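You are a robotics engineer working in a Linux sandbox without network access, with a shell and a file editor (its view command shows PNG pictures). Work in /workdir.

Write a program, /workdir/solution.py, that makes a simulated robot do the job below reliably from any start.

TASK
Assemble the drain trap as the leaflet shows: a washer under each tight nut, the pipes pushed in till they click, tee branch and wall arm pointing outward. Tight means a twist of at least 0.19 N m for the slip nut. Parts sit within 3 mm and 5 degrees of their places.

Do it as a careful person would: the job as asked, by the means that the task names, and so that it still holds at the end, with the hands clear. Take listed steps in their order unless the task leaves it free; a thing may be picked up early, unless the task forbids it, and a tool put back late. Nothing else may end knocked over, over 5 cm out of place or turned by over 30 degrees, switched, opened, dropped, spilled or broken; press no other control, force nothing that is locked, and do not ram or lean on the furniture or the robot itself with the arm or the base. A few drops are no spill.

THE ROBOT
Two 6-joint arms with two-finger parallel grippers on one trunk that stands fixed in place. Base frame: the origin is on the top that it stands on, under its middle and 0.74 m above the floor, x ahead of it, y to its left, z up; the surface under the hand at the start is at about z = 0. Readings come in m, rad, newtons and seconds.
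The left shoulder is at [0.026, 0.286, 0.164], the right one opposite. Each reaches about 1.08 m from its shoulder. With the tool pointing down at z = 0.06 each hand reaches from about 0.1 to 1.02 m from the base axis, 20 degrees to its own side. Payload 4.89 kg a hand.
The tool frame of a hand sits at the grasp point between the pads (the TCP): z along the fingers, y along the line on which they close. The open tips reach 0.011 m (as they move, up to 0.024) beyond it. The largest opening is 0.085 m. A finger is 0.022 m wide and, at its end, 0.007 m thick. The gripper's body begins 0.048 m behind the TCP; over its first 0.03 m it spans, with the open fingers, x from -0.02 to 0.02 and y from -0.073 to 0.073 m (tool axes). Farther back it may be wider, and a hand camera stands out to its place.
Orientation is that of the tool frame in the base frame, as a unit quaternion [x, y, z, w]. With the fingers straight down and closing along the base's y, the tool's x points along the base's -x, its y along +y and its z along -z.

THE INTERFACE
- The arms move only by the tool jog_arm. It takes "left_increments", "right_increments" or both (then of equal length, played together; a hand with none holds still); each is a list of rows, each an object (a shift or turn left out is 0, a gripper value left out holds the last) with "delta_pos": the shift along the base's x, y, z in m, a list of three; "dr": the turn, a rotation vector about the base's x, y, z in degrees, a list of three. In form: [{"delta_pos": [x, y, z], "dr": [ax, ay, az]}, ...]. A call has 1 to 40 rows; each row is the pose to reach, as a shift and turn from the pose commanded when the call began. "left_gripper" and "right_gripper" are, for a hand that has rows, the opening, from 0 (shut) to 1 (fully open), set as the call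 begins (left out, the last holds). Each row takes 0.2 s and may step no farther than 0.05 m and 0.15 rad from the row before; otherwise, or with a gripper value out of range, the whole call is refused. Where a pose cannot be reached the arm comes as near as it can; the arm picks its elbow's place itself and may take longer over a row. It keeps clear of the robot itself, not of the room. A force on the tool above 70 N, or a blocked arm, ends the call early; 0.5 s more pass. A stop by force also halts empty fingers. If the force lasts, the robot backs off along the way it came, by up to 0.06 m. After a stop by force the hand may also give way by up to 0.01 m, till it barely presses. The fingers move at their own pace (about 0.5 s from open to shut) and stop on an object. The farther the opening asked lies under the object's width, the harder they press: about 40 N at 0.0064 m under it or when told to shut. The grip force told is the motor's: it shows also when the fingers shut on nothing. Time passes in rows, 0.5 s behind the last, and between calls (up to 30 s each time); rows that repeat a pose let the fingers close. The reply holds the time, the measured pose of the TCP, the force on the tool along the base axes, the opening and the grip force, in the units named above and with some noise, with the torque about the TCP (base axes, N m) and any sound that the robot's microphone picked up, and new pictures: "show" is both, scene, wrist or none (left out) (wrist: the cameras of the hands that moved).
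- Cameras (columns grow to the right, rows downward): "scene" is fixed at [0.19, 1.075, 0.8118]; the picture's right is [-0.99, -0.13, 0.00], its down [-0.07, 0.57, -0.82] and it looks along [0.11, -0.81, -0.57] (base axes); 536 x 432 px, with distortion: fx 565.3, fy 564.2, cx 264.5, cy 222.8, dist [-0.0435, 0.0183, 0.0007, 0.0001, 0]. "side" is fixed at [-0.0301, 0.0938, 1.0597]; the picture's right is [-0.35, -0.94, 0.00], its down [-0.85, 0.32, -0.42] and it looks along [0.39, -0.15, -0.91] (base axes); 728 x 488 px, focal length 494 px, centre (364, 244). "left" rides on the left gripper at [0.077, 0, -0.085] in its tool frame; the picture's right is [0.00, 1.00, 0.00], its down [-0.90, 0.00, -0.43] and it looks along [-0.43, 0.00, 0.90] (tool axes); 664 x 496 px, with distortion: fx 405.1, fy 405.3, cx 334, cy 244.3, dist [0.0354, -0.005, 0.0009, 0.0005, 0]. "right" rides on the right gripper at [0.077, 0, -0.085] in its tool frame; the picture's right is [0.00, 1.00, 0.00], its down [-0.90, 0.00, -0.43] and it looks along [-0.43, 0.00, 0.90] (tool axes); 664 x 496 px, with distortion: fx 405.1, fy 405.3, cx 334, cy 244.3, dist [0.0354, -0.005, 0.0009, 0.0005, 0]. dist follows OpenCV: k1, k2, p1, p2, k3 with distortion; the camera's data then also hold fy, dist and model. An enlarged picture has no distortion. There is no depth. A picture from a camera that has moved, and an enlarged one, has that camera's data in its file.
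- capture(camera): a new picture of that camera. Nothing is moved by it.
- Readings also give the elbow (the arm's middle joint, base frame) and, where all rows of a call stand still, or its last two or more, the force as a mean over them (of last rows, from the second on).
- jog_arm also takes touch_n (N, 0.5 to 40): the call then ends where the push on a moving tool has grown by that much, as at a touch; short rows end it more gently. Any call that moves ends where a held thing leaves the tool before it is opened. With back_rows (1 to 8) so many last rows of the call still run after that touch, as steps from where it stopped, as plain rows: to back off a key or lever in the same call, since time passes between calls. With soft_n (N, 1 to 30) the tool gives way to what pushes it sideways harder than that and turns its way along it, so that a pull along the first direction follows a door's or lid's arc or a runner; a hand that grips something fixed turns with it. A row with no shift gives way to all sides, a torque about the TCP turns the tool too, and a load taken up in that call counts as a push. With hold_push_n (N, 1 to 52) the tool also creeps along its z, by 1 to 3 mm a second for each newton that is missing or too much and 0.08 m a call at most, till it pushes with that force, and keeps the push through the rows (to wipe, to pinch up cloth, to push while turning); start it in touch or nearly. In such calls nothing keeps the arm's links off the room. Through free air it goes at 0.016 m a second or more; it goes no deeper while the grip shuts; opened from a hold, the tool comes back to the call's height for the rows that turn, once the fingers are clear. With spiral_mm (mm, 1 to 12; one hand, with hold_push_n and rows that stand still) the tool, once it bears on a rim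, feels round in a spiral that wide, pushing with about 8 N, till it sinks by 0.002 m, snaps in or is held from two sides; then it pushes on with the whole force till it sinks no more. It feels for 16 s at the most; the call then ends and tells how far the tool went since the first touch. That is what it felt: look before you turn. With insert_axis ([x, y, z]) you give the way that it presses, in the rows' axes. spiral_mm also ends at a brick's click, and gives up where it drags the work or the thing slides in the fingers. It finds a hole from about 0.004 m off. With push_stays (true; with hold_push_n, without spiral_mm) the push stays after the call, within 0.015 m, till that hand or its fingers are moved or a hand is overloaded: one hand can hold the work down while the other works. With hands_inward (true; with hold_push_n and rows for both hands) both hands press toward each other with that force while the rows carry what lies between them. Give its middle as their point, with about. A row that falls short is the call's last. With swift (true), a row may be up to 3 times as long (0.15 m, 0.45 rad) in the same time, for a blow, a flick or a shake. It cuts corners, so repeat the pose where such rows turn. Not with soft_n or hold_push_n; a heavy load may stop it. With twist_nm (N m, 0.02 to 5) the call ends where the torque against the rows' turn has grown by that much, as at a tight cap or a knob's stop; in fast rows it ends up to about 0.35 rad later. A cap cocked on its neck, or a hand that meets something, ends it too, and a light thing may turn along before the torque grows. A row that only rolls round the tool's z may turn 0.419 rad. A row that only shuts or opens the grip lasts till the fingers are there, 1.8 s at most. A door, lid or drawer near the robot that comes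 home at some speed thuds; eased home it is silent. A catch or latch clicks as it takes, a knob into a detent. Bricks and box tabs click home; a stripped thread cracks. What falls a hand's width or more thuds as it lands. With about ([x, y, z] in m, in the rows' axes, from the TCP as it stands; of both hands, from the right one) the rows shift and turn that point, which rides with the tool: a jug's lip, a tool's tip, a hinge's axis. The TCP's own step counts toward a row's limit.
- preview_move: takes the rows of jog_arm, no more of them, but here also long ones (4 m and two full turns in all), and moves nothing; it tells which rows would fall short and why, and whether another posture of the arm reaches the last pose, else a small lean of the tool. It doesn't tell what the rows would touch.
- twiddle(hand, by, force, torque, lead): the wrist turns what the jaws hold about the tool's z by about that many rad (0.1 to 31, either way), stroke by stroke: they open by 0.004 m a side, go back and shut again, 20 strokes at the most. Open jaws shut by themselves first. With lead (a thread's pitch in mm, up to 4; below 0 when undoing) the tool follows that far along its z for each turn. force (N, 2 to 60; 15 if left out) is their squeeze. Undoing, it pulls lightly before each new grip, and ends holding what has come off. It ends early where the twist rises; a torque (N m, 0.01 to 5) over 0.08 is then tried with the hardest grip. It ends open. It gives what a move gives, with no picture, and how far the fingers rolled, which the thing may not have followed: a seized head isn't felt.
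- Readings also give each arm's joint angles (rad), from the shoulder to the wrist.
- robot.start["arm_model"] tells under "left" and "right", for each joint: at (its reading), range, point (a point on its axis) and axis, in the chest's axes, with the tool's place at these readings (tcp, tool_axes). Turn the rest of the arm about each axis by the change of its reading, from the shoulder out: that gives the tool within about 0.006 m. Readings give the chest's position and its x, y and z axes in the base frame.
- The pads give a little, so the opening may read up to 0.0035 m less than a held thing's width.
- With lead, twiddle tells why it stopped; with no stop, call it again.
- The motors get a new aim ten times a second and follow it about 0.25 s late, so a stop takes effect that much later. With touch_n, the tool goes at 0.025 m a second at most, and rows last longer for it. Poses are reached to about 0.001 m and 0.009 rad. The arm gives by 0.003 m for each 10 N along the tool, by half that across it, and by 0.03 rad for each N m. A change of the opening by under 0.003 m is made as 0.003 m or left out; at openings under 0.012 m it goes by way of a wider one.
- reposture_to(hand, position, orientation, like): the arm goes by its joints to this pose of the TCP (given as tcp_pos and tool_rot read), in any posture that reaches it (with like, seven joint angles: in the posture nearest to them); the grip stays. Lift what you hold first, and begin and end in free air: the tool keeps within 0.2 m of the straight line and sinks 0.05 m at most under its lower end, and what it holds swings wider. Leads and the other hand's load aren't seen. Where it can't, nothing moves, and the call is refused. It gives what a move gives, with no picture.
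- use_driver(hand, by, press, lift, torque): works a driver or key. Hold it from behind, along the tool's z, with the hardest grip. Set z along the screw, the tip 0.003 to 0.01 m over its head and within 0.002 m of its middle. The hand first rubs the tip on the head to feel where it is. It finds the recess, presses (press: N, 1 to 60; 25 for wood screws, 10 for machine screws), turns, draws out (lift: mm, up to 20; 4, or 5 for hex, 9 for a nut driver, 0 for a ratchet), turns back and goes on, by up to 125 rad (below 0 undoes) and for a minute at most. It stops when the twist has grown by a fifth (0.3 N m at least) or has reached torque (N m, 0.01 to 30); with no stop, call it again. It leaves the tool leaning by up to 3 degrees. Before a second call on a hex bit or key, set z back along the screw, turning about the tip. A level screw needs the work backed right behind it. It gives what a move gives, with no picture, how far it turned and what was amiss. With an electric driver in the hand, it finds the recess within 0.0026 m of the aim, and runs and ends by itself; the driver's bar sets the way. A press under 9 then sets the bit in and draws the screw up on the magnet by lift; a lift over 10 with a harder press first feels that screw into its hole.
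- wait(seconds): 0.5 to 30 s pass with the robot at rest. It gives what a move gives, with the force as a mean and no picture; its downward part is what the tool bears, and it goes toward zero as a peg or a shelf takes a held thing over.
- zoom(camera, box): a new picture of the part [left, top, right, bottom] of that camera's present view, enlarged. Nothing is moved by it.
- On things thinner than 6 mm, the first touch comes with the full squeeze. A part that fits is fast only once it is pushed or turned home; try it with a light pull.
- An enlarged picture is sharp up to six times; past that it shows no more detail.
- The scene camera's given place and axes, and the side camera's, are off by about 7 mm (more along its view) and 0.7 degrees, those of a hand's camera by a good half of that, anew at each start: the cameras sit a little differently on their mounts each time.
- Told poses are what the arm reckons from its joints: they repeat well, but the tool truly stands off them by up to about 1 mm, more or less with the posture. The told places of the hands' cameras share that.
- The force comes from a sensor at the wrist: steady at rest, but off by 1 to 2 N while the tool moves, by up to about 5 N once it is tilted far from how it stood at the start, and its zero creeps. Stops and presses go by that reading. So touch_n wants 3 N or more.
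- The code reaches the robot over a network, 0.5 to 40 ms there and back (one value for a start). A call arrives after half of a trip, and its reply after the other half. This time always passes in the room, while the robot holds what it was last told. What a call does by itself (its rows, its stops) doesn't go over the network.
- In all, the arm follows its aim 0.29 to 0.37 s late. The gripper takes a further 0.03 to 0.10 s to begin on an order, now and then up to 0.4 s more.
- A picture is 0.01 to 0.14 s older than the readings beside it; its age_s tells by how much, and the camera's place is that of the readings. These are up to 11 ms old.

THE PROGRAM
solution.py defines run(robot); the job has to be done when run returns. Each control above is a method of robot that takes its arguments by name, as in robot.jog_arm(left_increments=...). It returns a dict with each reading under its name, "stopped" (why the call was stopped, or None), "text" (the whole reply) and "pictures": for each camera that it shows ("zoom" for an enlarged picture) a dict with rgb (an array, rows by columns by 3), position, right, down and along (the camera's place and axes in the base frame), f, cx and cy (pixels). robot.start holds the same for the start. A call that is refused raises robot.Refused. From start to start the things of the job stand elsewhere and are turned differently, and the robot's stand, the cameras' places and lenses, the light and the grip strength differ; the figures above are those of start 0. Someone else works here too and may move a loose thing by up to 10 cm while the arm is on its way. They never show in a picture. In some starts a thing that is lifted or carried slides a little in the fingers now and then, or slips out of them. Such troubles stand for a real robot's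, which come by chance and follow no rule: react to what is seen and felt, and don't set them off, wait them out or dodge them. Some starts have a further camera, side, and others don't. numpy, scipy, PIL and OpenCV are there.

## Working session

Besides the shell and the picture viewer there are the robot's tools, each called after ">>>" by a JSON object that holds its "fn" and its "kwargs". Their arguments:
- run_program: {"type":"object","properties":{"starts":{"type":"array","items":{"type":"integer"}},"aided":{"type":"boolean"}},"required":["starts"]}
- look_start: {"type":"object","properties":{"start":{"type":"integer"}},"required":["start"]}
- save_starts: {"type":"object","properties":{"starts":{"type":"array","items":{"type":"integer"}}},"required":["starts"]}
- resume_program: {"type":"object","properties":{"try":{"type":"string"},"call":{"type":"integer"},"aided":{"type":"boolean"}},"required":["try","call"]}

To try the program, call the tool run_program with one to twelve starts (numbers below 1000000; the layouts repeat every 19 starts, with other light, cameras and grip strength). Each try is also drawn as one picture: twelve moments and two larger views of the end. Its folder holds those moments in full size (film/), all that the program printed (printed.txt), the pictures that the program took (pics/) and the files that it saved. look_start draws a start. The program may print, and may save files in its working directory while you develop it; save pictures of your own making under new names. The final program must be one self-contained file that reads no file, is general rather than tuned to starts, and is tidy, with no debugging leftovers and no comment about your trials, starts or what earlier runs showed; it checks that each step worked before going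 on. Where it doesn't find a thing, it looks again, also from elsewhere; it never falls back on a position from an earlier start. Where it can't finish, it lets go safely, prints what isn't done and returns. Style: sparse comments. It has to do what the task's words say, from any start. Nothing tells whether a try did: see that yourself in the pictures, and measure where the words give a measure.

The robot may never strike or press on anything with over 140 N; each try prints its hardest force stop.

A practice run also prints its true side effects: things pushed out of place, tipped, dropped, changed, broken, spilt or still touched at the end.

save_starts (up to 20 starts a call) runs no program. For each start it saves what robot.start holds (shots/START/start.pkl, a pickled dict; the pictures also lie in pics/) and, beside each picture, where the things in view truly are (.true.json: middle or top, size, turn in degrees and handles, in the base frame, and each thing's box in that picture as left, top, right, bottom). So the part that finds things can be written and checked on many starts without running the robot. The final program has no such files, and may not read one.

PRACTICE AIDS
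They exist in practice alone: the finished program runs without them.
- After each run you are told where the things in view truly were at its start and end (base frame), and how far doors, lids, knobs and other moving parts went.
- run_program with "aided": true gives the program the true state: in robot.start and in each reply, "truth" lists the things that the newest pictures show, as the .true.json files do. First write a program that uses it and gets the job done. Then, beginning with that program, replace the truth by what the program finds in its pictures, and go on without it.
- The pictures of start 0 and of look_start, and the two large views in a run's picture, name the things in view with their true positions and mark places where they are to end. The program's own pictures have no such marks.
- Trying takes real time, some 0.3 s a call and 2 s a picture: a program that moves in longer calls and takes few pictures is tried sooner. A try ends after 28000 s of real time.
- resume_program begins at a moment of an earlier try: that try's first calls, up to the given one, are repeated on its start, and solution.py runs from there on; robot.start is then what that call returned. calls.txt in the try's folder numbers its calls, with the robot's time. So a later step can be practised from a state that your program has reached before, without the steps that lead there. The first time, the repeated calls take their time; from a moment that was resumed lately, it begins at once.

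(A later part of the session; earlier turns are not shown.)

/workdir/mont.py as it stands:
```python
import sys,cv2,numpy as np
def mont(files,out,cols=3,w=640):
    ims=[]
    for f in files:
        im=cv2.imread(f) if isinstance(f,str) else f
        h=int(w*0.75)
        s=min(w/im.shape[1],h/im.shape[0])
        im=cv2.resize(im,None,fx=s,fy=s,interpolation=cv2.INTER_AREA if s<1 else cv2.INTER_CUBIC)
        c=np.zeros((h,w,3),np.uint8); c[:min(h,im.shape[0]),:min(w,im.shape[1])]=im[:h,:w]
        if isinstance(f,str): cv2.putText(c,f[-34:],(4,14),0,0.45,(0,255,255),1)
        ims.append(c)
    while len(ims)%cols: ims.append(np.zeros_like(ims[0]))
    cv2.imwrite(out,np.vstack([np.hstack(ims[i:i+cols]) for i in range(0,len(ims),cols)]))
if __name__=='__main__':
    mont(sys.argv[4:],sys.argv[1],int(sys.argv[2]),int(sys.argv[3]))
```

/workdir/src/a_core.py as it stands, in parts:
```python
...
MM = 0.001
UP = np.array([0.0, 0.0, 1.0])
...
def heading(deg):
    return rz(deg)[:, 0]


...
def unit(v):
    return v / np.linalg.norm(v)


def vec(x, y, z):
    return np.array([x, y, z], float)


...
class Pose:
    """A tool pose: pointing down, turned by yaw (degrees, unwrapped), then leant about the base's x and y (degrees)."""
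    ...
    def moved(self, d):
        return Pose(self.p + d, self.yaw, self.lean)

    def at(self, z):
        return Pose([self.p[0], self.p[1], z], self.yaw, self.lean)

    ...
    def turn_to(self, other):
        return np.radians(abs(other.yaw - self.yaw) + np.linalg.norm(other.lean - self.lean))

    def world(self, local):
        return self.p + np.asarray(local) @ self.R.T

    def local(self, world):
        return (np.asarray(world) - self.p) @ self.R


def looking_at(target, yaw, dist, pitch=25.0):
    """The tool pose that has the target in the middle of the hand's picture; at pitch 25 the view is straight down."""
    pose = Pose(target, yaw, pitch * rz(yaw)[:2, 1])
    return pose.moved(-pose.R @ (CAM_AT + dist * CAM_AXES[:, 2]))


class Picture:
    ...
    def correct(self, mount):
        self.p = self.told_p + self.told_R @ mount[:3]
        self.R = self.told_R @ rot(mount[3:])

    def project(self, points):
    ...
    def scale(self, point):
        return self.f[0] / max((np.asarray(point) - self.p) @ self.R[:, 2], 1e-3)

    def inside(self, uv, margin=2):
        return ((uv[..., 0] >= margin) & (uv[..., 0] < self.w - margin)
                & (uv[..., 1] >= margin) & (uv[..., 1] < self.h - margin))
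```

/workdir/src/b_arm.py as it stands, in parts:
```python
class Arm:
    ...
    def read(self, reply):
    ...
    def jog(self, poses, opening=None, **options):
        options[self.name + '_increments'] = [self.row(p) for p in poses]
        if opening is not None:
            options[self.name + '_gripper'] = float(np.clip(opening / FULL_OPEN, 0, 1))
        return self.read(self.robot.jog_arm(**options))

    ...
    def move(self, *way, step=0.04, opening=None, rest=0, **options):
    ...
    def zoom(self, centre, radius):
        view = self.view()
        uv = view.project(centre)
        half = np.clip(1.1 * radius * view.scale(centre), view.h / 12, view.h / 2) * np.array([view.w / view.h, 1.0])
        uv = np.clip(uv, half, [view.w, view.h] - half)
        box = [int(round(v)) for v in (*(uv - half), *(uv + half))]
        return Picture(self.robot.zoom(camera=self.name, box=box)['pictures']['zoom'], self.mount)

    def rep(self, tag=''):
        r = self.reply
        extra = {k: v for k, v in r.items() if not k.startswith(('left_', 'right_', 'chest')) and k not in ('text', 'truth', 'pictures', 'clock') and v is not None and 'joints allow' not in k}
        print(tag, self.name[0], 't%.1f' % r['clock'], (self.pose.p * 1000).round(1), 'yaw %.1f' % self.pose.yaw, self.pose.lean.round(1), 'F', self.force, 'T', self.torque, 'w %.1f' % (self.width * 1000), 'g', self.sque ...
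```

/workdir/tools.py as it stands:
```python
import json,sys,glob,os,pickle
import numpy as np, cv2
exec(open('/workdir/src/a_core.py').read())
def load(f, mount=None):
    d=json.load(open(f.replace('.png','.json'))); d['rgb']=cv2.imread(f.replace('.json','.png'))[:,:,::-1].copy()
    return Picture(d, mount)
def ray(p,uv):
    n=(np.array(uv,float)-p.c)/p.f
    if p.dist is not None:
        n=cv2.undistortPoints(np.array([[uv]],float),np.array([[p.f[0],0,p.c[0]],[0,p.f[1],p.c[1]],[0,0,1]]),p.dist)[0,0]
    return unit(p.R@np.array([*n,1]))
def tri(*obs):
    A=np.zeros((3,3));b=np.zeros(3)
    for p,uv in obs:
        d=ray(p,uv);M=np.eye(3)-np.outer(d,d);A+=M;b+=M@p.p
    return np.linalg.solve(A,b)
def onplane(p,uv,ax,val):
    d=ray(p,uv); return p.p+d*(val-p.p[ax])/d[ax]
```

View /workdir/m1.png

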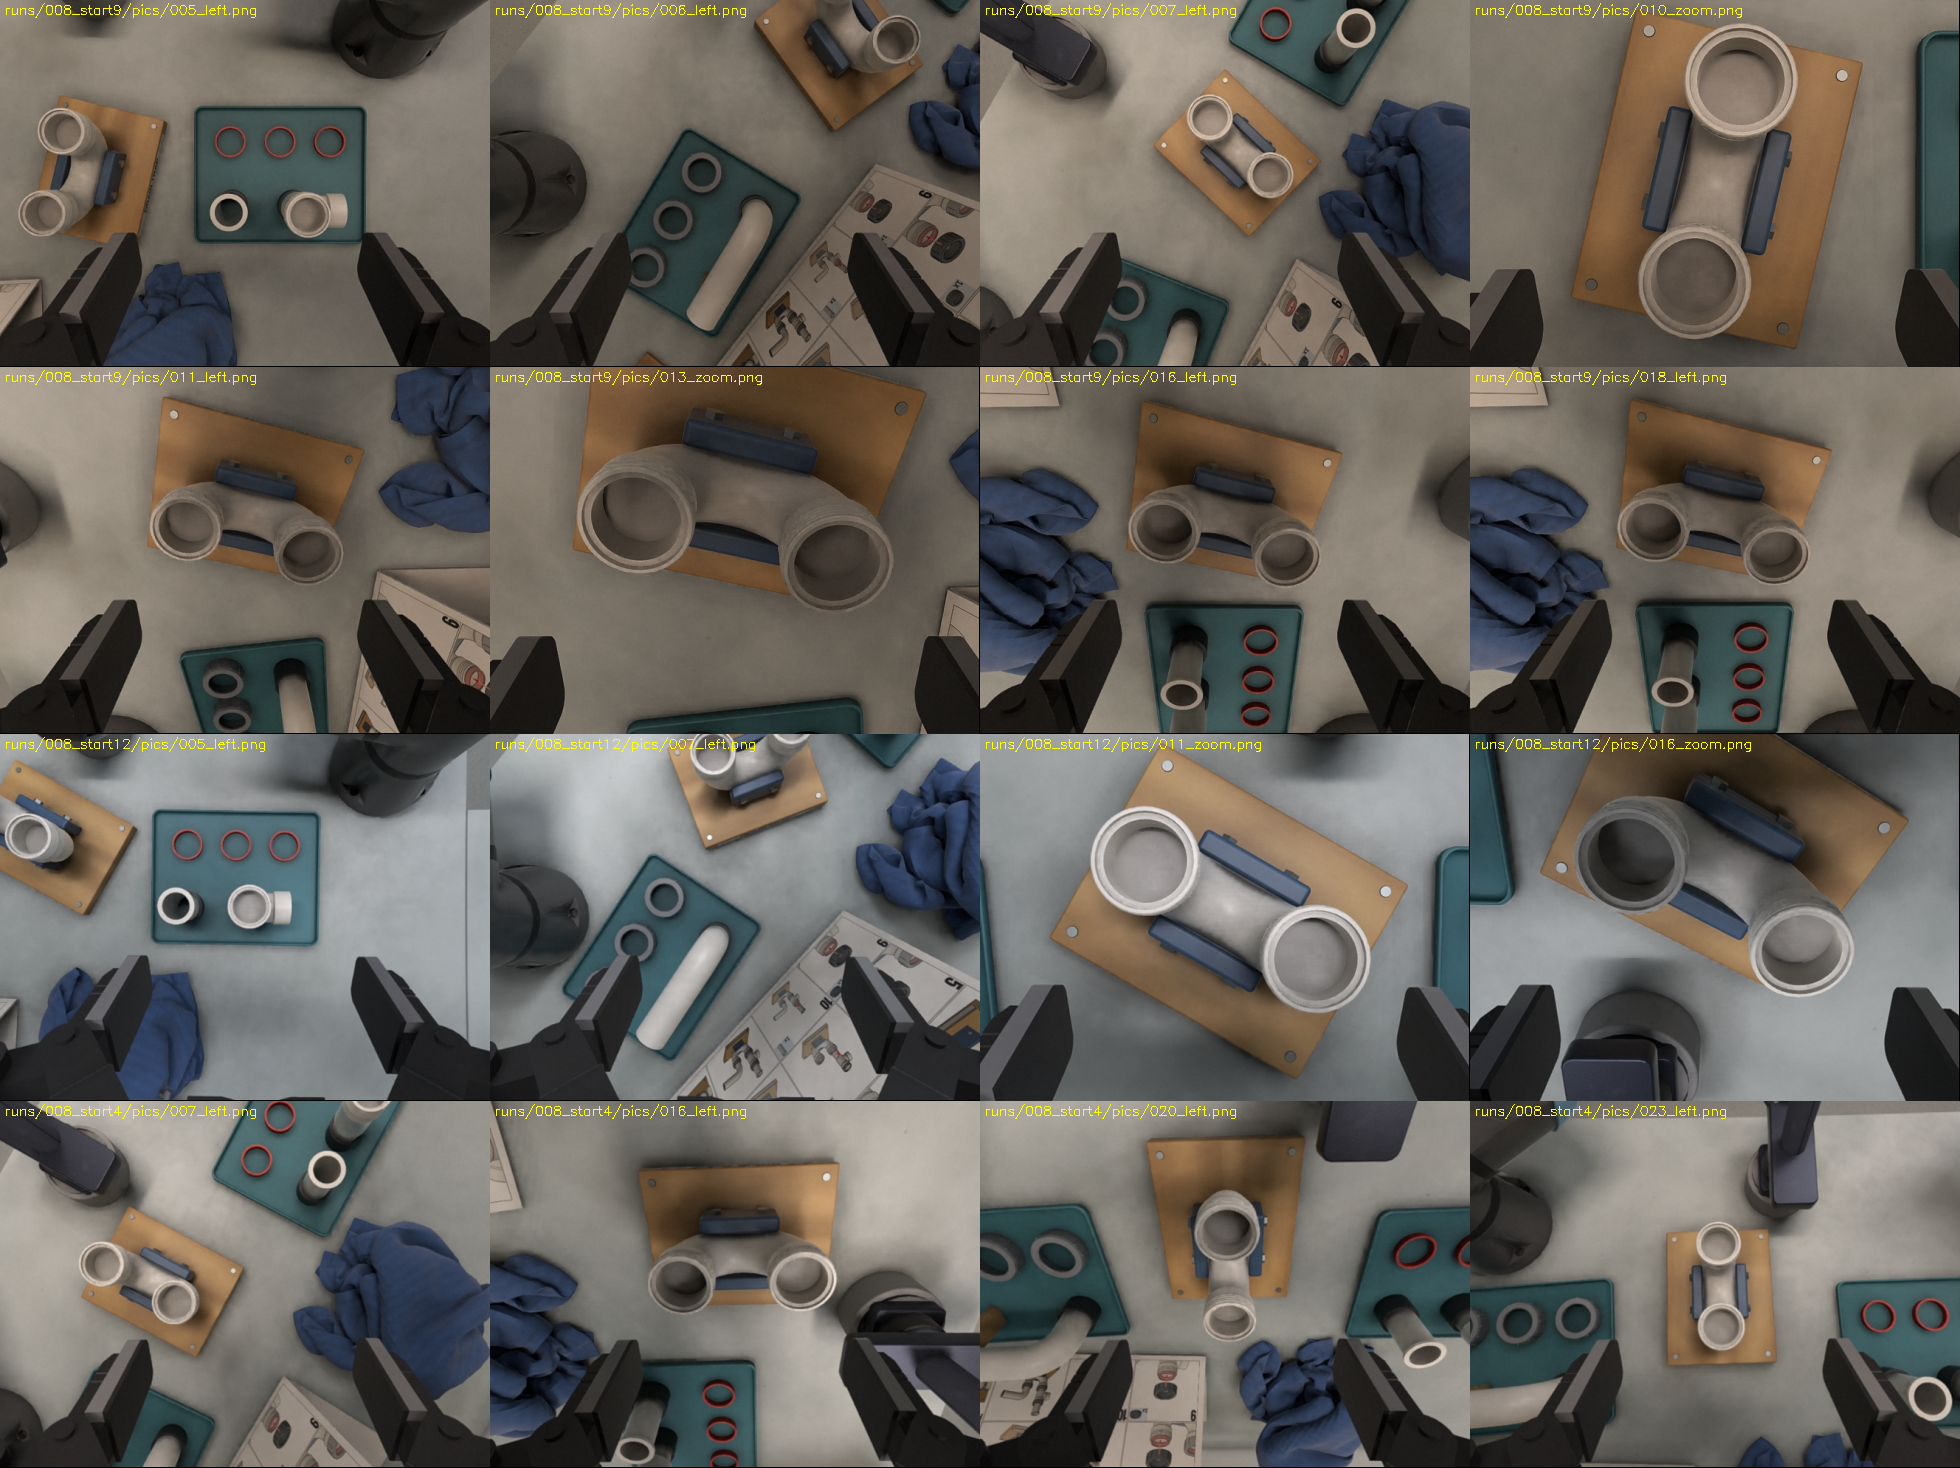

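```bash
cd /workdir; cat > src/c_fit.py <<'E'


def sample(image, uv):
    uv = np.asarray(uv, np.float32)
    rows = uv.reshape(-1, uv.shape[-2], 2) if uv.ndim > 2 else uv[None]
    out = cv2.remap(image, rows[..., 0].copy(), rows[..., 1].copy(), cv2.INTER_LINEAR, borderMode=cv2.BORDER_REPLICATE)
    return out.reshape(uv.shape[:-1] + image.shape[2:])


def channel(pic, name):
    """'light' is the logarithm of brightness; 'red', 'teal' and 'warm' are colour ratios that shade does not change."""
    if name not in pic.cache:
        rgb = cv2.GaussianBlur(pic.rgb.astype(np.float32), (0, 0), 1.0)
        r, g, b = (np.log(rgb[..., i] + 12.0) for i in range(3))
        pic.cache.update(light=np.log(rgb.mean(2) + 12.0), red=r - (g + b) / 2, warm=r - b, R=r)
    return pic.cache[name]


def frame_of(axis):
    axis = unit(np.asarray(axis, float))
    side = unit(np.cross([0.0, 1.0, 0.0] if abs(axis[1]) < 0.9 else [1.0, 0.0, 0.0], axis))
    return np.stack([side, np.cross(axis, side), axis], 1)


class Curve:
    """Points on an edge, their tangents, and the way across the edge in which the named channel grows."""

    def __init__(self, points, tangents, rising, name='light', use=None):
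        self.points, self.tangents, self.rising, self.name = points, tangents, rising, name
        self.use = np.ones(len(points), bool) if use is None else use


def circle(centre, axis, radius, height, sign, name='light', n=72):
    """Sign +1: the channel grows outward; -1: inward."""
    F = frame_of(axis)
    a = np.linspace(0, 2 * np.pi, n, endpoint=False)[:, None]
    out = np.cos(a) * F[:, 0] + np.sin(a) * F[:, 1]
    return Curve(centre + height * F[:, 2] + radius * out, np.cross(F[:, 2], out), sign * out, name)


def find_edges(pic, curve, reach, hidden=None):
    """For each point of the curve, the best edge within reach (m): picture points, normals and weights."""
    uv = pic.project(curve.points)
    along = pic.project(curve.points + 1e-4 * curve.tangents) - uv
    along /= np.linalg.norm(along, axis=1, keepdims=True) + 1e-12
    normal = along[:, ::-1] * [1, -1]
    normal *= np.sign(np.sum(normal * (pic.project(curve.points + 1e-4 * curve.rising) - uv), 1))[:, None]
    span = max(2.0, reach * pic.scale(curve.points.mean(0)))
    s = np.arange(-np.ceil(span) - 1.5, np.ceil(span) + 1.6, 0.5)
    image = channel(pic, curve.name)
    lines = uv[:, None] + s[None, :, None] * normal[:, None]
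    profile = np.mean([sample(image, lines + t * along[:, None]) for t in (-3, -1.5, 0, 1.5, 3)], 0)
    slope = profile[:, 4:] - profile[:, :-4]
    s = s[2:-2]
    peak = (slope[:, 1:-1] >= slope[:, :-2]) & (slope[:, 1:-1] > slope[:, 2:])
    merit = np.where(peak, np.sqrt(np.clip(slope[:, 1:-1], 0, 0.25)), 0) * np.exp(-0.5 * (s[1:-1] / span) ** 2)
    k = merit.argmax(1) + 1
    i = np.arange(len(k))
    a, b, c = slope[i, k - 1], slope[i, k], slope[i, k + 1]
    offset = s[k] + 0.25 * (a - c) / np.minimum(a - 2 * b + c, -1e-9)
    seen = curve.use & pic.inside(uv, 4)
    if hidden is not None:
        seen &= ~hidden(pic, curve.points)
    weight = np.clip((b - 0.012) / 0.06, 0, 1) * (merit.max(1) > 0) * seen
    return uv + np.clip(offset, -span, span)[:, None] * normal, normal, weight, seen


class Fit:
    """Fits model(x), a list of (picture, curve), to the edges in the pictures; spread holds x near its first value."""

    def __init__(self, model, x, spread, reaches, hidden=None, prior=None):
        x, spread = np.array(x, float), np.array(spread, float)
        prior = x.copy() if prior is None else prior
        for reach in reaches:
            edges = [find_edges(pic, curve, reach, hidden) for pic, curve in model(x)]
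            scales = [pic.scale(curve.points.mean(0)) for pic, curve in model(x)]
            weight = np.concatenate([e[2] for e in edges])

            def misses(v):
                return np.concatenate([np.sum((pic.project(curve.points) - e[0]) * e[1], 1) / k
                                       for (pic, curve), e, k in zip(model(v), edges, scales)])

            r0 = misses(x)
            J = np.stack([(misses(x + d) - r0) / 1e-3 for d in np.diag(spread * 1e-3)], 1)
            step = np.zeros(len(x))
            for soft in reach * np.array([1, 0.5, 0.3, 0.2, 0.2]):
                w = weight / (1 + ((r0 + J @ step) / soft) ** 2) ** 2 / (0.5 * MM) ** 2
                H = J.T @ (w[:, None] * J) + np.eye(len(x))
                step = -np.linalg.solve(H, J.T @ (w * r0) + (x - prior) / spread)
            x = x + step * spread
        self.x = x
        self.miss = misses(x)
        self.weight = weight
        seen = np.concatenate([e[3] for e in edges])
        limit = np.concatenate([np.full(len(e[2]), max(0.2 * MM, 0.7 / k)) for e, k in zip(edges, scales)])
        good = (weight > 0.1) & (np.abs(self.miss) < limit)
        self.count = int(good.sum())
        self.share = self.count / max(seen.sum(), 1)
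        self.rms = float(np.sqrt(np.mean(self.miss[good] ** 2))) if self.count else np.inf
        self.parts = [p.sum() / max(e[3].sum(), 1) for p, e in zip(np.split(good, np.cumsum([len(e[2]) for e in edges])), edges)]
E
cat >> tools.py <<'E'
for f in ('c_fit',): exec(open(f'/workdir/src/{f}.py').read())
def unwrap(pic,c,axis,r0,r1,h=0,n=720,res=0.05):
    F=frame_of(axis); a=np.linspace(0,2*np.pi,n,endpoint=False); r=np.arange(r0,r1,res*MM)
    out=np.cos(a)[:,None]*F[:,0]+np.sin(a)[:,None]*F[:,1]
    return sample(pic.rgb,pic.project(c+h*F[:,2]+r[:,None,None]*out[None]))
def truths(s):
    T={}
    for f in glob.glob(f'/workdir/shots/{s%19}/pics/*.true.json'):
        for t in json.load(open(f))['things']: T[(t['name'],tuple(t['centre']))]=t
    out={}
    for t in T.values(): out.setdefault(t['name'],[]).append(t)
    return out
E
cat > t1.py <<'E'
from tools import *
np.set_printoptions(suppress=True,linewidth=200,precision=2)
rows=[]
for s in (0,1,4,9,12):
    t=truths(s)['clamped trap bend'][0]; T=vec(*t['centre'][:2],0.118); u=heading(t['yaw'])
    pics=[load(f) for f in sorted(glob.glob(f'runs/008_start{s}/pics/*zoom.png'))]
    def curves(c,g): return [circle(c,UP,g[0],0,-1),circle(c,UP,g[1],0,1),circle(c,UP,g[2],g[3],1)]
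    g0=np.array([24.4,22.6,19.6,-4])*MM
    # coarse: per picture shift search
    obs=[]
    for p in pics:
        best=None
        gx=cv2.Sobel(channel(p,'light'),cv2.CV_32F,1,0)/8; gy=cv2.Sobel(channel(p,'light'),cv2.CV_32F,0,1)/8
        cs=[cv for k in (-1,1) for cv in curves(T+k*0.045*u,g0)]
        uv=np.concatenate([p.project(c.points) for c in cs]); nn=np.concatenate([p.project(c.points+1e-4*c.rising) for c in cs])-uv; nn/=np.linalg.norm(nn,axis=1,keepdims=True)
        G=cv2.GaussianBlur(np.dstack([gx,gy]),(0,0),1.5)
        sh=np.stack(np.meshgrid(np.arange(-50,51,2),np.arange(-50,51,2)),-1).reshape(-1,2)
        sc=np.clip((sample(G,uv[None]+sh[:,None])*nn).sum(-1),-0.02,0.02).sum(1)
        obs.append(sh[sc.argmax()])
    from scipy.optimize import least_squares
    def res(x):
        r=[]
        for p,o in zip(pics,obs):
            p.correct(np.zeros(6)); tgt=p.project(T)+o; p.correct(x[:6]); r+=list(p.project(T+[*x[6:8],0])-tgt)
        return np.r_[r,x[:3]/0.004,x[3:6]/0.007]
    x=least_squares(res,np.zeros(8)).x
    def model(x):
        out=[]
        for p in pics:
            p.correct(x[:6])
            for k in (-1,1): out+=[(p,c) for c in curves(x[6:9]+k*x[10]*heading(x[9]),x[11:15])]
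        return out
    x0=np.r_[x[:6],T+[*x[6:8],0],t['yaw'],0.045,g0]
    f=Fit(model,x0,[.004]*3+[.007]*3+[.01,.01,.01,3,.002]+[.001]*4,np.array([1.5,1,0.7,0.5,0.4,0.4])*MM)
    x=f.x; print(s,'mount',x[:3]*1e3,np.degrees(x[3:6]),'dT',(x[6:9]-T)*1e3,'yaw %.2f'%x[9],'geo',x[10:]*1e3,'share %.2f rms %.3f'%(f.share,f.rms*1e3)); print(np.array(f.parts).reshape(-1,6).T)
    np.save(f'cal{s}.npy',x)
    if s in (0,9):
        model(x)
        for p in (pics[0],pics[1]): rows.append(np.hstack([unwrap(p,x[6:9]+k*x[10]*heading(x[9]),UP,0.016,0.028) for k in (-1,1)]))
cv2.imwrite('m1.png',np.vstack(rows)[:,:,::-1])
E
time python3 t1.py
```

```text
0 mount [ 3.87 -0.37  3.99] [-0.03 -0.34 -0.51] dT [ 0.58 -1.26  0.74] yaw -30.96 geo [46.05 24.75 22.85 19.46 -2.93] share 0.80 rms 0.099
[[0.92 0.67 0.72 0.47 0.33 1.  ]
 [1.   0.82 0.61 0.99 0.76 1.  ]
 [1.   0.86 0.74 0.96 0.75 1.  ]
 [0.68 0.5  0.28 0.44 0.6  0.51]
 [1.   1.   0.81 0.99 0.72 1.  ]
 [1.   1.   0.75 0.97 0.93 0.96]]
1 mount [-4.3   1.49  0.82] [ 0.37 -0.06 -0.24] dT [-0.21 -1.63  0.64] yaw 83.79 geo [46.05 24.85 22.83 19.38 -2.98] share 0.83 rms 0.100
[[0.72 0.62 0.75 0.46 0.6  0.82]
 [1.   0.81 0.97 0.92 0.9  1.  ]
 [0.92 0.9  1.   0.88 0.93 0.94]
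 [0.83 0.33 0.43 0.4  0.61 0.86]
 [1.   0.83 1.   0.88 0.81 1.  ]
 [0.94 0.86 0.97 0.97 0.94 0.99]]
4 mount [-2.07 -3.07 -5.39] [-0.14 -0.06  0.13] dT [-0.95 -0.08  0.99] yaw 1.71 geo [45.84 24.74 22.73 19.33 -2.86] share 0.78 rms 0.095
[[0.85 0.75 0.28 0.46 0.32 0.86]
 [1.   0.96 0.6  0.92 0.94 1.  ]
 [1.   0.94 0.69 0.92 0.92 1.  ]
 [0.68 0.47 0.33 0.26 0.69 0.38]
 [1.   0.94 0.88 0.88 0.76 1.  ]
 [0.94 0.94 0.88 0.88 1.   0.74]]
9 mount [-1.06  0.25  2.39] [-0.4   0.05  0.06] dT [ 0.54 -0.59  1.45] yaw 166.54 geo [46.04 24.75 22.83 19.45 -2.95] share 0.80 rms 0.078
[[0.57 0.43 0.21 0.5  0.58 0.28]
 [1.   1.   0.85 0.97 0.81 1.  ]
 [0.94 0.96 0.86 0.92 1.   0.64]
 [0.89 0.56 0.51 0.46 0.31 0.99]
 [1.   1.   1.   0.99 0.88 1.  ]
 [0.97 0.96 1.   1.   0.81 1.  ]]
12 mount [-2.47  3.74 -6.35] [ 0.21  0.01 -0.01] dT [-0.59  1.33  0.55] yaw 60.10 geo [45.86 24.7  22.76 19.36 -2.96] share 0.79 rms 0.105
[[0.72 0.53 0.75 0.29 0.53 0.85]
 [1.   1.   0.99 0.79 0.54 1.  ]
 [0.99 0.94 0.96 0.83 0.67 1.  ]
 [0.72 0.43 0.32 0.31 0.61 0.96]
 [1.   0.93 0.93 0.69 0.71 1.  ]
 [0.93 0.92 0.96 0.81 0.94 1.  ]]
real	0m4.031s
user	0m4.133s
sys	0m0.136s
```

View /workdir/m1.png

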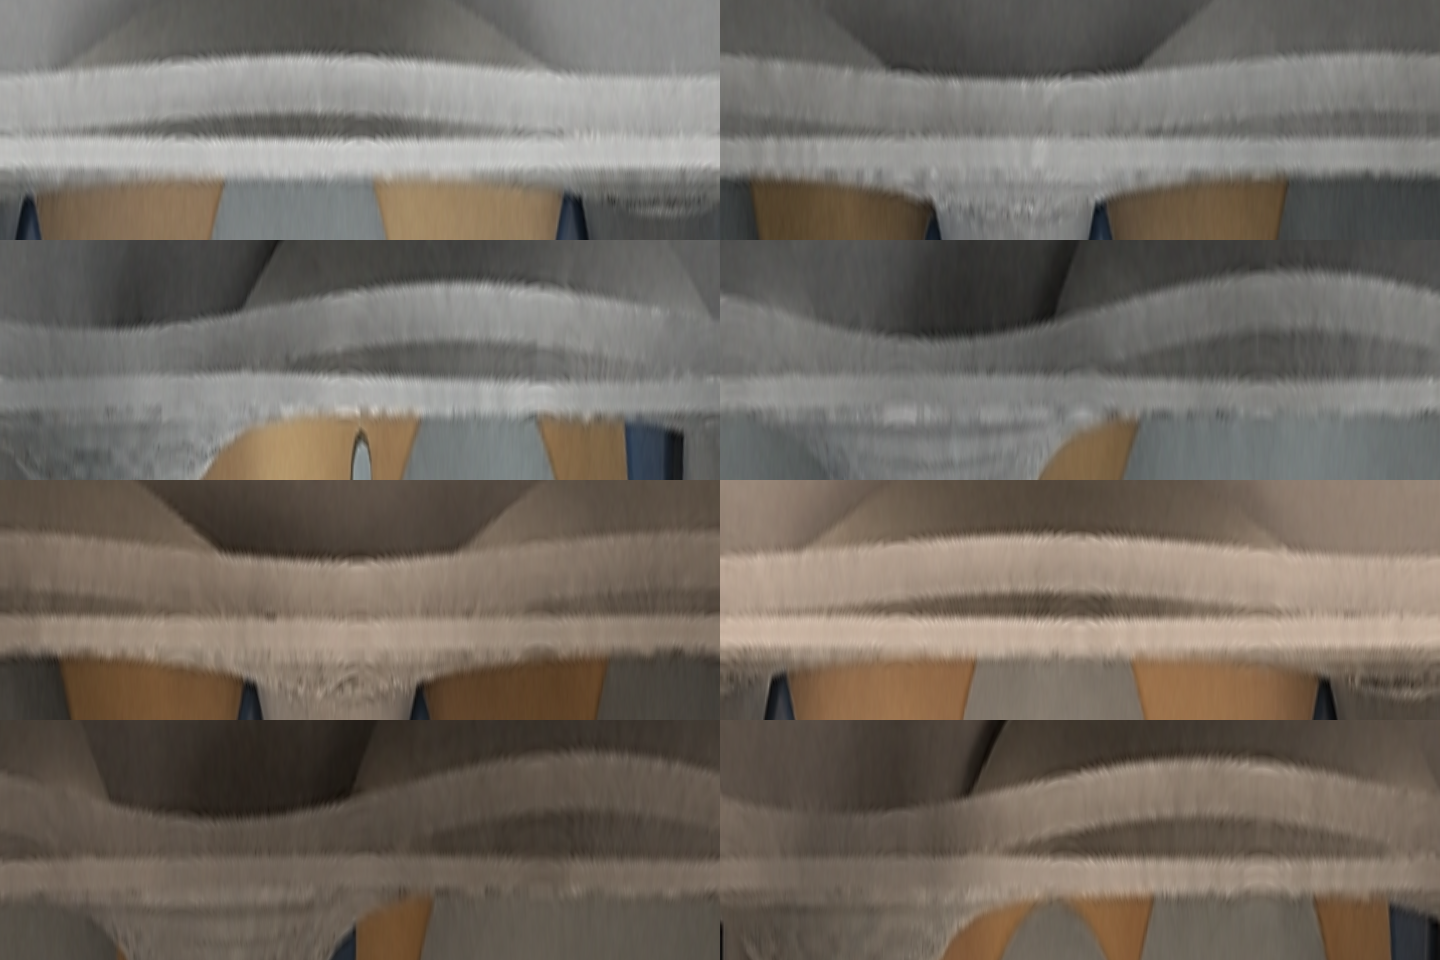

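```bash
cd /workdir; cat > jbase.py <<'E'
import pickle
np.set_printoptions(suppress=True, linewidth=200, precision=2)
class J:
    def __init__(s, robot):
        s.robot = robot; s.L = Arm(s,'left'); s.R = Arm(s,'right')
def truth(robot, name):
    return [t for t in robot.start['truth'] if t['name']==name]
def prepare(j):
    for a in (j.L, j.R):
        up = a.pose.at(max(0.33,a.pose.p[2]))
        way = [up, Pose([0.38, a.side*0.3, 0.34])]
        if a.pose.p[1]*a.side>0.5: way.insert(1,Pose([0.42,a.side*0.55,0.34]))
        a.move(*way)
    a=j.R
    a.move(Pose([0.36,-0.12,0.36]), Pose([0.27,-0.08,0.55]), Pose([0.25,-0.05,0.78],0,[30,-30]))
def settle(a, pose, **kw):
    a.move(pose, rest=2, **kw)
    for i in range(3):
        if np.linalg.norm(a.pose.p-pose.p)<0.00025 and a.pose.turn_to(pose)<0.004: break
        a.jog([pose]*2)
def ringfit(a, c, edges, rad, free=(3,3,1), tilt=0.001, pic=None, reaches=(2,1.2,0.7,0.4,0.4)):
    pic = pic or a.zoom(c, rad)
    f = Fit(lambda x: [(pic, circle(x[:3], [x[3],x[4],1], *e)) for e in edges], [*c,0,0], [*(np.array(free)*MM),tilt,tilt], np.array(reaches)*MM)
    print('  fit', f.x[:3]*1e3, np.degrees(f.x[3:]), 'share %.2f rms %.3f'%(f.share,f.rms*1e3), np.array(f.parts[:-1]))
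    return f.x[:3]
WASH=[(0.022,0,-1,'red'),(0.0197,0,1,'R')]
SOCK=[(0.02475,0,-1),(0.0228,0,1),(0.0194,-0.003,1)]
NUT=[(0.027,0,-1),(0.0203,0,1)]
E
python3 -c "
import numpy as np; print('CAL=np.array(',list(map(float,np.load('cal0.npy').round(6))),')')" >> jbase.py
cat > e8.py <<'E'
def run(robot):
    j = J(robot); a = j.L; a.mount = CAL[:6]
    prepare(j)
    A = CAL[6:9]-0.046*heading(CAL[9])
    W = vec(0.245,0.197,0.013)
    settle(a, looking_at(W,-90,0.25,15)); a.rep()
    W = ringfit(a, W, WASH, 0.03)
    for w in (0.07, 0.052):
        a.move(Pose([*W[:2],0.12],-90), Pose([*W[:2],0.036],-90), opening=w, rest=2); a.rep('above')
        a.move(a.pose.at(0.015), step=0.001, touch_n=3); a.rep('touch')
        a.read(robot.wait(seconds=0.5)); a.rep('wait')
        z = a.pose.p[2]
        a.move(a.pose.moved([0,0,-0.002]),rest=3); a.rep('-2')
        a.move(a.pose.at(0.04))
    settle(a, Pose([*W[:2],0.0305],-90), show='wrist'); a.rep('grasp')
    for w in (0.047,0.043,0.040,0.037):
        a.jog([a.pose]*3, w); a.rep('w%g'%w)
        a.zoom(W,0.035)
    settle(a, a.pose.at(0.05)); a.rep('lift')
    c = ringfit(a, W+[0,0,0.0195], WASH, 0.035, tilt=0.1); print(a.pose.local(c)*1e3)
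    a.move(a.pose.at(0.18), Pose([*A[:2],0.18],-60)); 
    settle(a, Pose([*A[:2],0.118+0.006+0.0175+0.012],-60), show='wrist'); a.rep('hover')
    c = ringfit(a, a.pose.world([0,0,0.0175]), WASH, 0.035, tilt=0.1); print(a.pose.local(c)*1e3)
E
cat src/a_core.py src/b_arm.py src/c_fit.py jbase.py e8.py > solution.py
```

```text
(no output)
```

>>> {"fn": "run_program", "kwargs": {"starts": [0], "aided": true}}

```text
start 0: the program ran to its end; ended at 57 s after 41 calls; force stops 0; side effects: trap washer2 is still touched; picture: runs/009_start0/film.png
truly, at the start (base frame, m): clamped trap bend middle [0.221, -0.011, 0.059], turned -31.0 degrees; slip washer middle [0.251, 0.341, 0.009], turned -92.0 degrees; slip washer middle [0.248, 0.269, 0.009], turned -92.0 degrees; slip washer middle [0.245, 0.197, 0.009], turned -92.0 degrees; slip nut middle [0.228, -0.259, 0.014], turned -78.0 degrees; slip nut middle [0.245, -0.337, 0.014], turned -78.0 degrees; baffle tee middle [0.343, 0.299, 0.059], turned -92.0 degrees; wall arm middle [0.334, -0.306, 0.059], turned -78.0 degrees; slip nut middle [0.261, -0.414, 0.014], turned -78.0 degrees; tailpiece middle [0.338, 0.195, 0.047], turned -92.0 degrees; blue work t-shirt middle [0.527, 0.099, 0.04], its own corners (two of the hem, then the upper outer ends) [[0.41, 0.109, 0.002], [0.538, 0.117, 0.002], [0.426, -0.005, 0.002], [0.454, 0.169, 0.001]], the middle of its top edge [0.661, 0.075, 0.005], 13% lying open; drain trap leaflet middle [0.525, -0.3, 0.133], turned -90.0 degrees; slip washer tray middle [0.296, 0.267, 0.015], turned -92.0 degrees; folded work t-shirt middle [0.529, -0.671, 0.037], turned -89.0 degrees; folded work t-shirt middle [0.546, -0.666, 0.017], turned -91.0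 degrees; shirt board middle [0.535, -0.667, 0.004], turned -90.0 degrees
truly, at the end (base frame, m): clamped trap bend middle [0.221, -0.011, 0.059], turned -31.0 degrees; slip washer middle [0.251, 0.341, 0.009], turned -92.0 degrees; slip washer middle [0.248, 0.269, 0.009], turned -92.0 degrees; slip washer middle [0.183, 0.013, 0.132], turned -63.0 degrees; slip nut middle [0.228, -0.259, 0.014], turned -78.0 degrees; slip nut middle [0.245, -0.337, 0.014], turned -78.0 degrees; baffle tee middle [0.343, 0.299, 0.059], turned -92.0 degrees; wall arm middle [0.334, -0.306, 0.059], turned -78.0 degrees; slip nut middle [0.261, -0.414, 0.014], turned -78.0 degrees; tailpiece middle [0.338, 0.195, 0.047], turned -92.0 degrees; slip washer tray middle [0.296, 0.267, 0.015], turned -92.0 degrees; blue work t-shirt middle [0.527, 0.099, 0.04], its own corners (two of the hem, then the upper outer ends) [[0.41, 0.109, 0.002], [0.538, 0.117, 0.002], [0.426, -0.005, 0.002], [0.454, 0.169, 0.001]], the middle of its top edge [0.661, 0.075, 0.005], 13% lying open; grinding chamber leaflet middle [0.629, -0.115, 0.813], turned -90.0 degrees; slip nut tray middle [0.288, -0.328, 0.038], turned -78.0 degrees
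in row 18 (left hand): the force on the tool changed by as much as was asked; the commanded pose now lies on the row's line, as far along as the tool got", 'stopped in row 18 (left hand)': "the force on the tool changed by as much as was asked; the commanded pose now lies on the row's line, as far along as the tool got"}
wait l t23.6 [245.4 195.8  20.5] yaw -90.0 [-0.1 -0.2] F [-0.4 -0.1  0.7] T [ 0.01 -0.01  0.01] w 70.4 g 0.2 {}
-2 l t25.1 [245.7 195.8  20.1] yaw -90.0 [-0.2 -0. ] F [-0.6  1.   5.9] T [0.01 0.19 0.01] w 70.7 g 1.3 {}
above l t28.2 [245.5 195.6  36.8] yaw -90.0 [0.1 0.2] F [-0.4  0.2  0.4] T [-0.05 -0.06  0.  ] w 52.5 g 0.0 {}
touch l t31.6 [246.1 195.6  24.8] yaw -90.0 [0.2 0.2] F [0.  0.4 0.9] T [-0.06  0.    0.  ] w 52.5 g 0.0 {'stopped': "stopped in row 14 (left hand): the force on the tool changed by as much as was asked; the commanded pose now lies on the row's line, as far along as the tool got", 'stopped in row 14 (left hand)': "the force on the tool changed by as much as was asked; the commanded pose now lies on the row's line, as far along as the tool got"}
wait l t32.6 [246.1 195.6  24.8] yaw -90.0 [0.1 0.2] F [0.  0.3 0.6] T [-0.09 -0.02  0.  ] w 52.5 g 0.5 {}
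-2 l t34.1 [246.3 195.6  24.6] yaw -90.0 [0.1 0.1] F [-0.8  1.5  6.1] T [-0.12 -0.11 -0.01] w 52.5 g 1.1 {}
grasp l t39.6 [245.9 195.2  30.5] yaw -90.0 [0.3 0.2] F [ 0.1  0.1 -0.1] T [-0.04  0.02  0.01] w 52.5 g 0.1 {}
w0.047 l t40.9 [245.9 195.2  30.4] yaw -90.0 [0.3 0.2] F [ 0.   0.1 -0.3] T [-0.03  0.    0.01] w 47.4 g 0.0 {}
w0.043 l t42.8 [245.9 195.2  30.4] yaw -90.0 [0.3 0.2] F [ 0.1 -0.1 -0.3] T [-0.02  0.01  0.01] w 44.2 g 2.5 {'stopped': 'stopped in row 3 (left hand): the held thing left the tool; the commanded pose is now the measured one', 'stopped in row 3 (left hand)': 'the held thing left the tool; the commanded pose is now the measured one'}
w0.04 l t44.1 [245.9 195.2  30.3] yaw -90.0 [0.3 0.2] F [ 0.2  0.  -0.2] T [-0.04  0.04  0.01] w 44.2 g 17.8 {}
w0.037 l t45.4 [245.9 195.2  30.2] yaw -90.0 [0.3 0.2] F [ 0.1 -0.1 -0.2] T [-0.02  0.02  0.  ] w 44.2 g 38.4 {}
lift l t49.9 [245.7 195.3  50.2] yaw -90.0 [0.3 0.2] F [ 0.   0.1 -0.2] T [-0.04 -0.01 -0.02] w 44.2 g 38.5 {}
  fit [246.28 195.46  32.8 ] [1.02 0.48] share 0.59 rms 0.066 [0.28]
[ 0.06  0.63 17.4 ]
hover l t57.0 [182.7  11.5 153.4] yaw -60.3 [-0.2  0.1] F [0.1 0.3 0.2] T [-0.06  0.    0.01] w 44.2 g 38.1 {}
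  fit [183.36  11.56 136.01] [0.44 2.55] share 0.56 rms 0.095 [0.71]
[-0.24  0.66 17.39]
```

```bash
cd /workdir; cat > last.sh <<'E'
# last.sh cols width [from count]
P=${RUN:-$(ls -d runs/* | tail -1)}/pics;  F=($(ls $P/*.png | grep -v 000_)); python3 mont.py m1.png $1 $2 ${F[@]:${3:-0}:${4:-20}}; echo $P ${#F[@]}
E
bash last.sh 4 490
```

```text
runs/009_start0/pics 9
```

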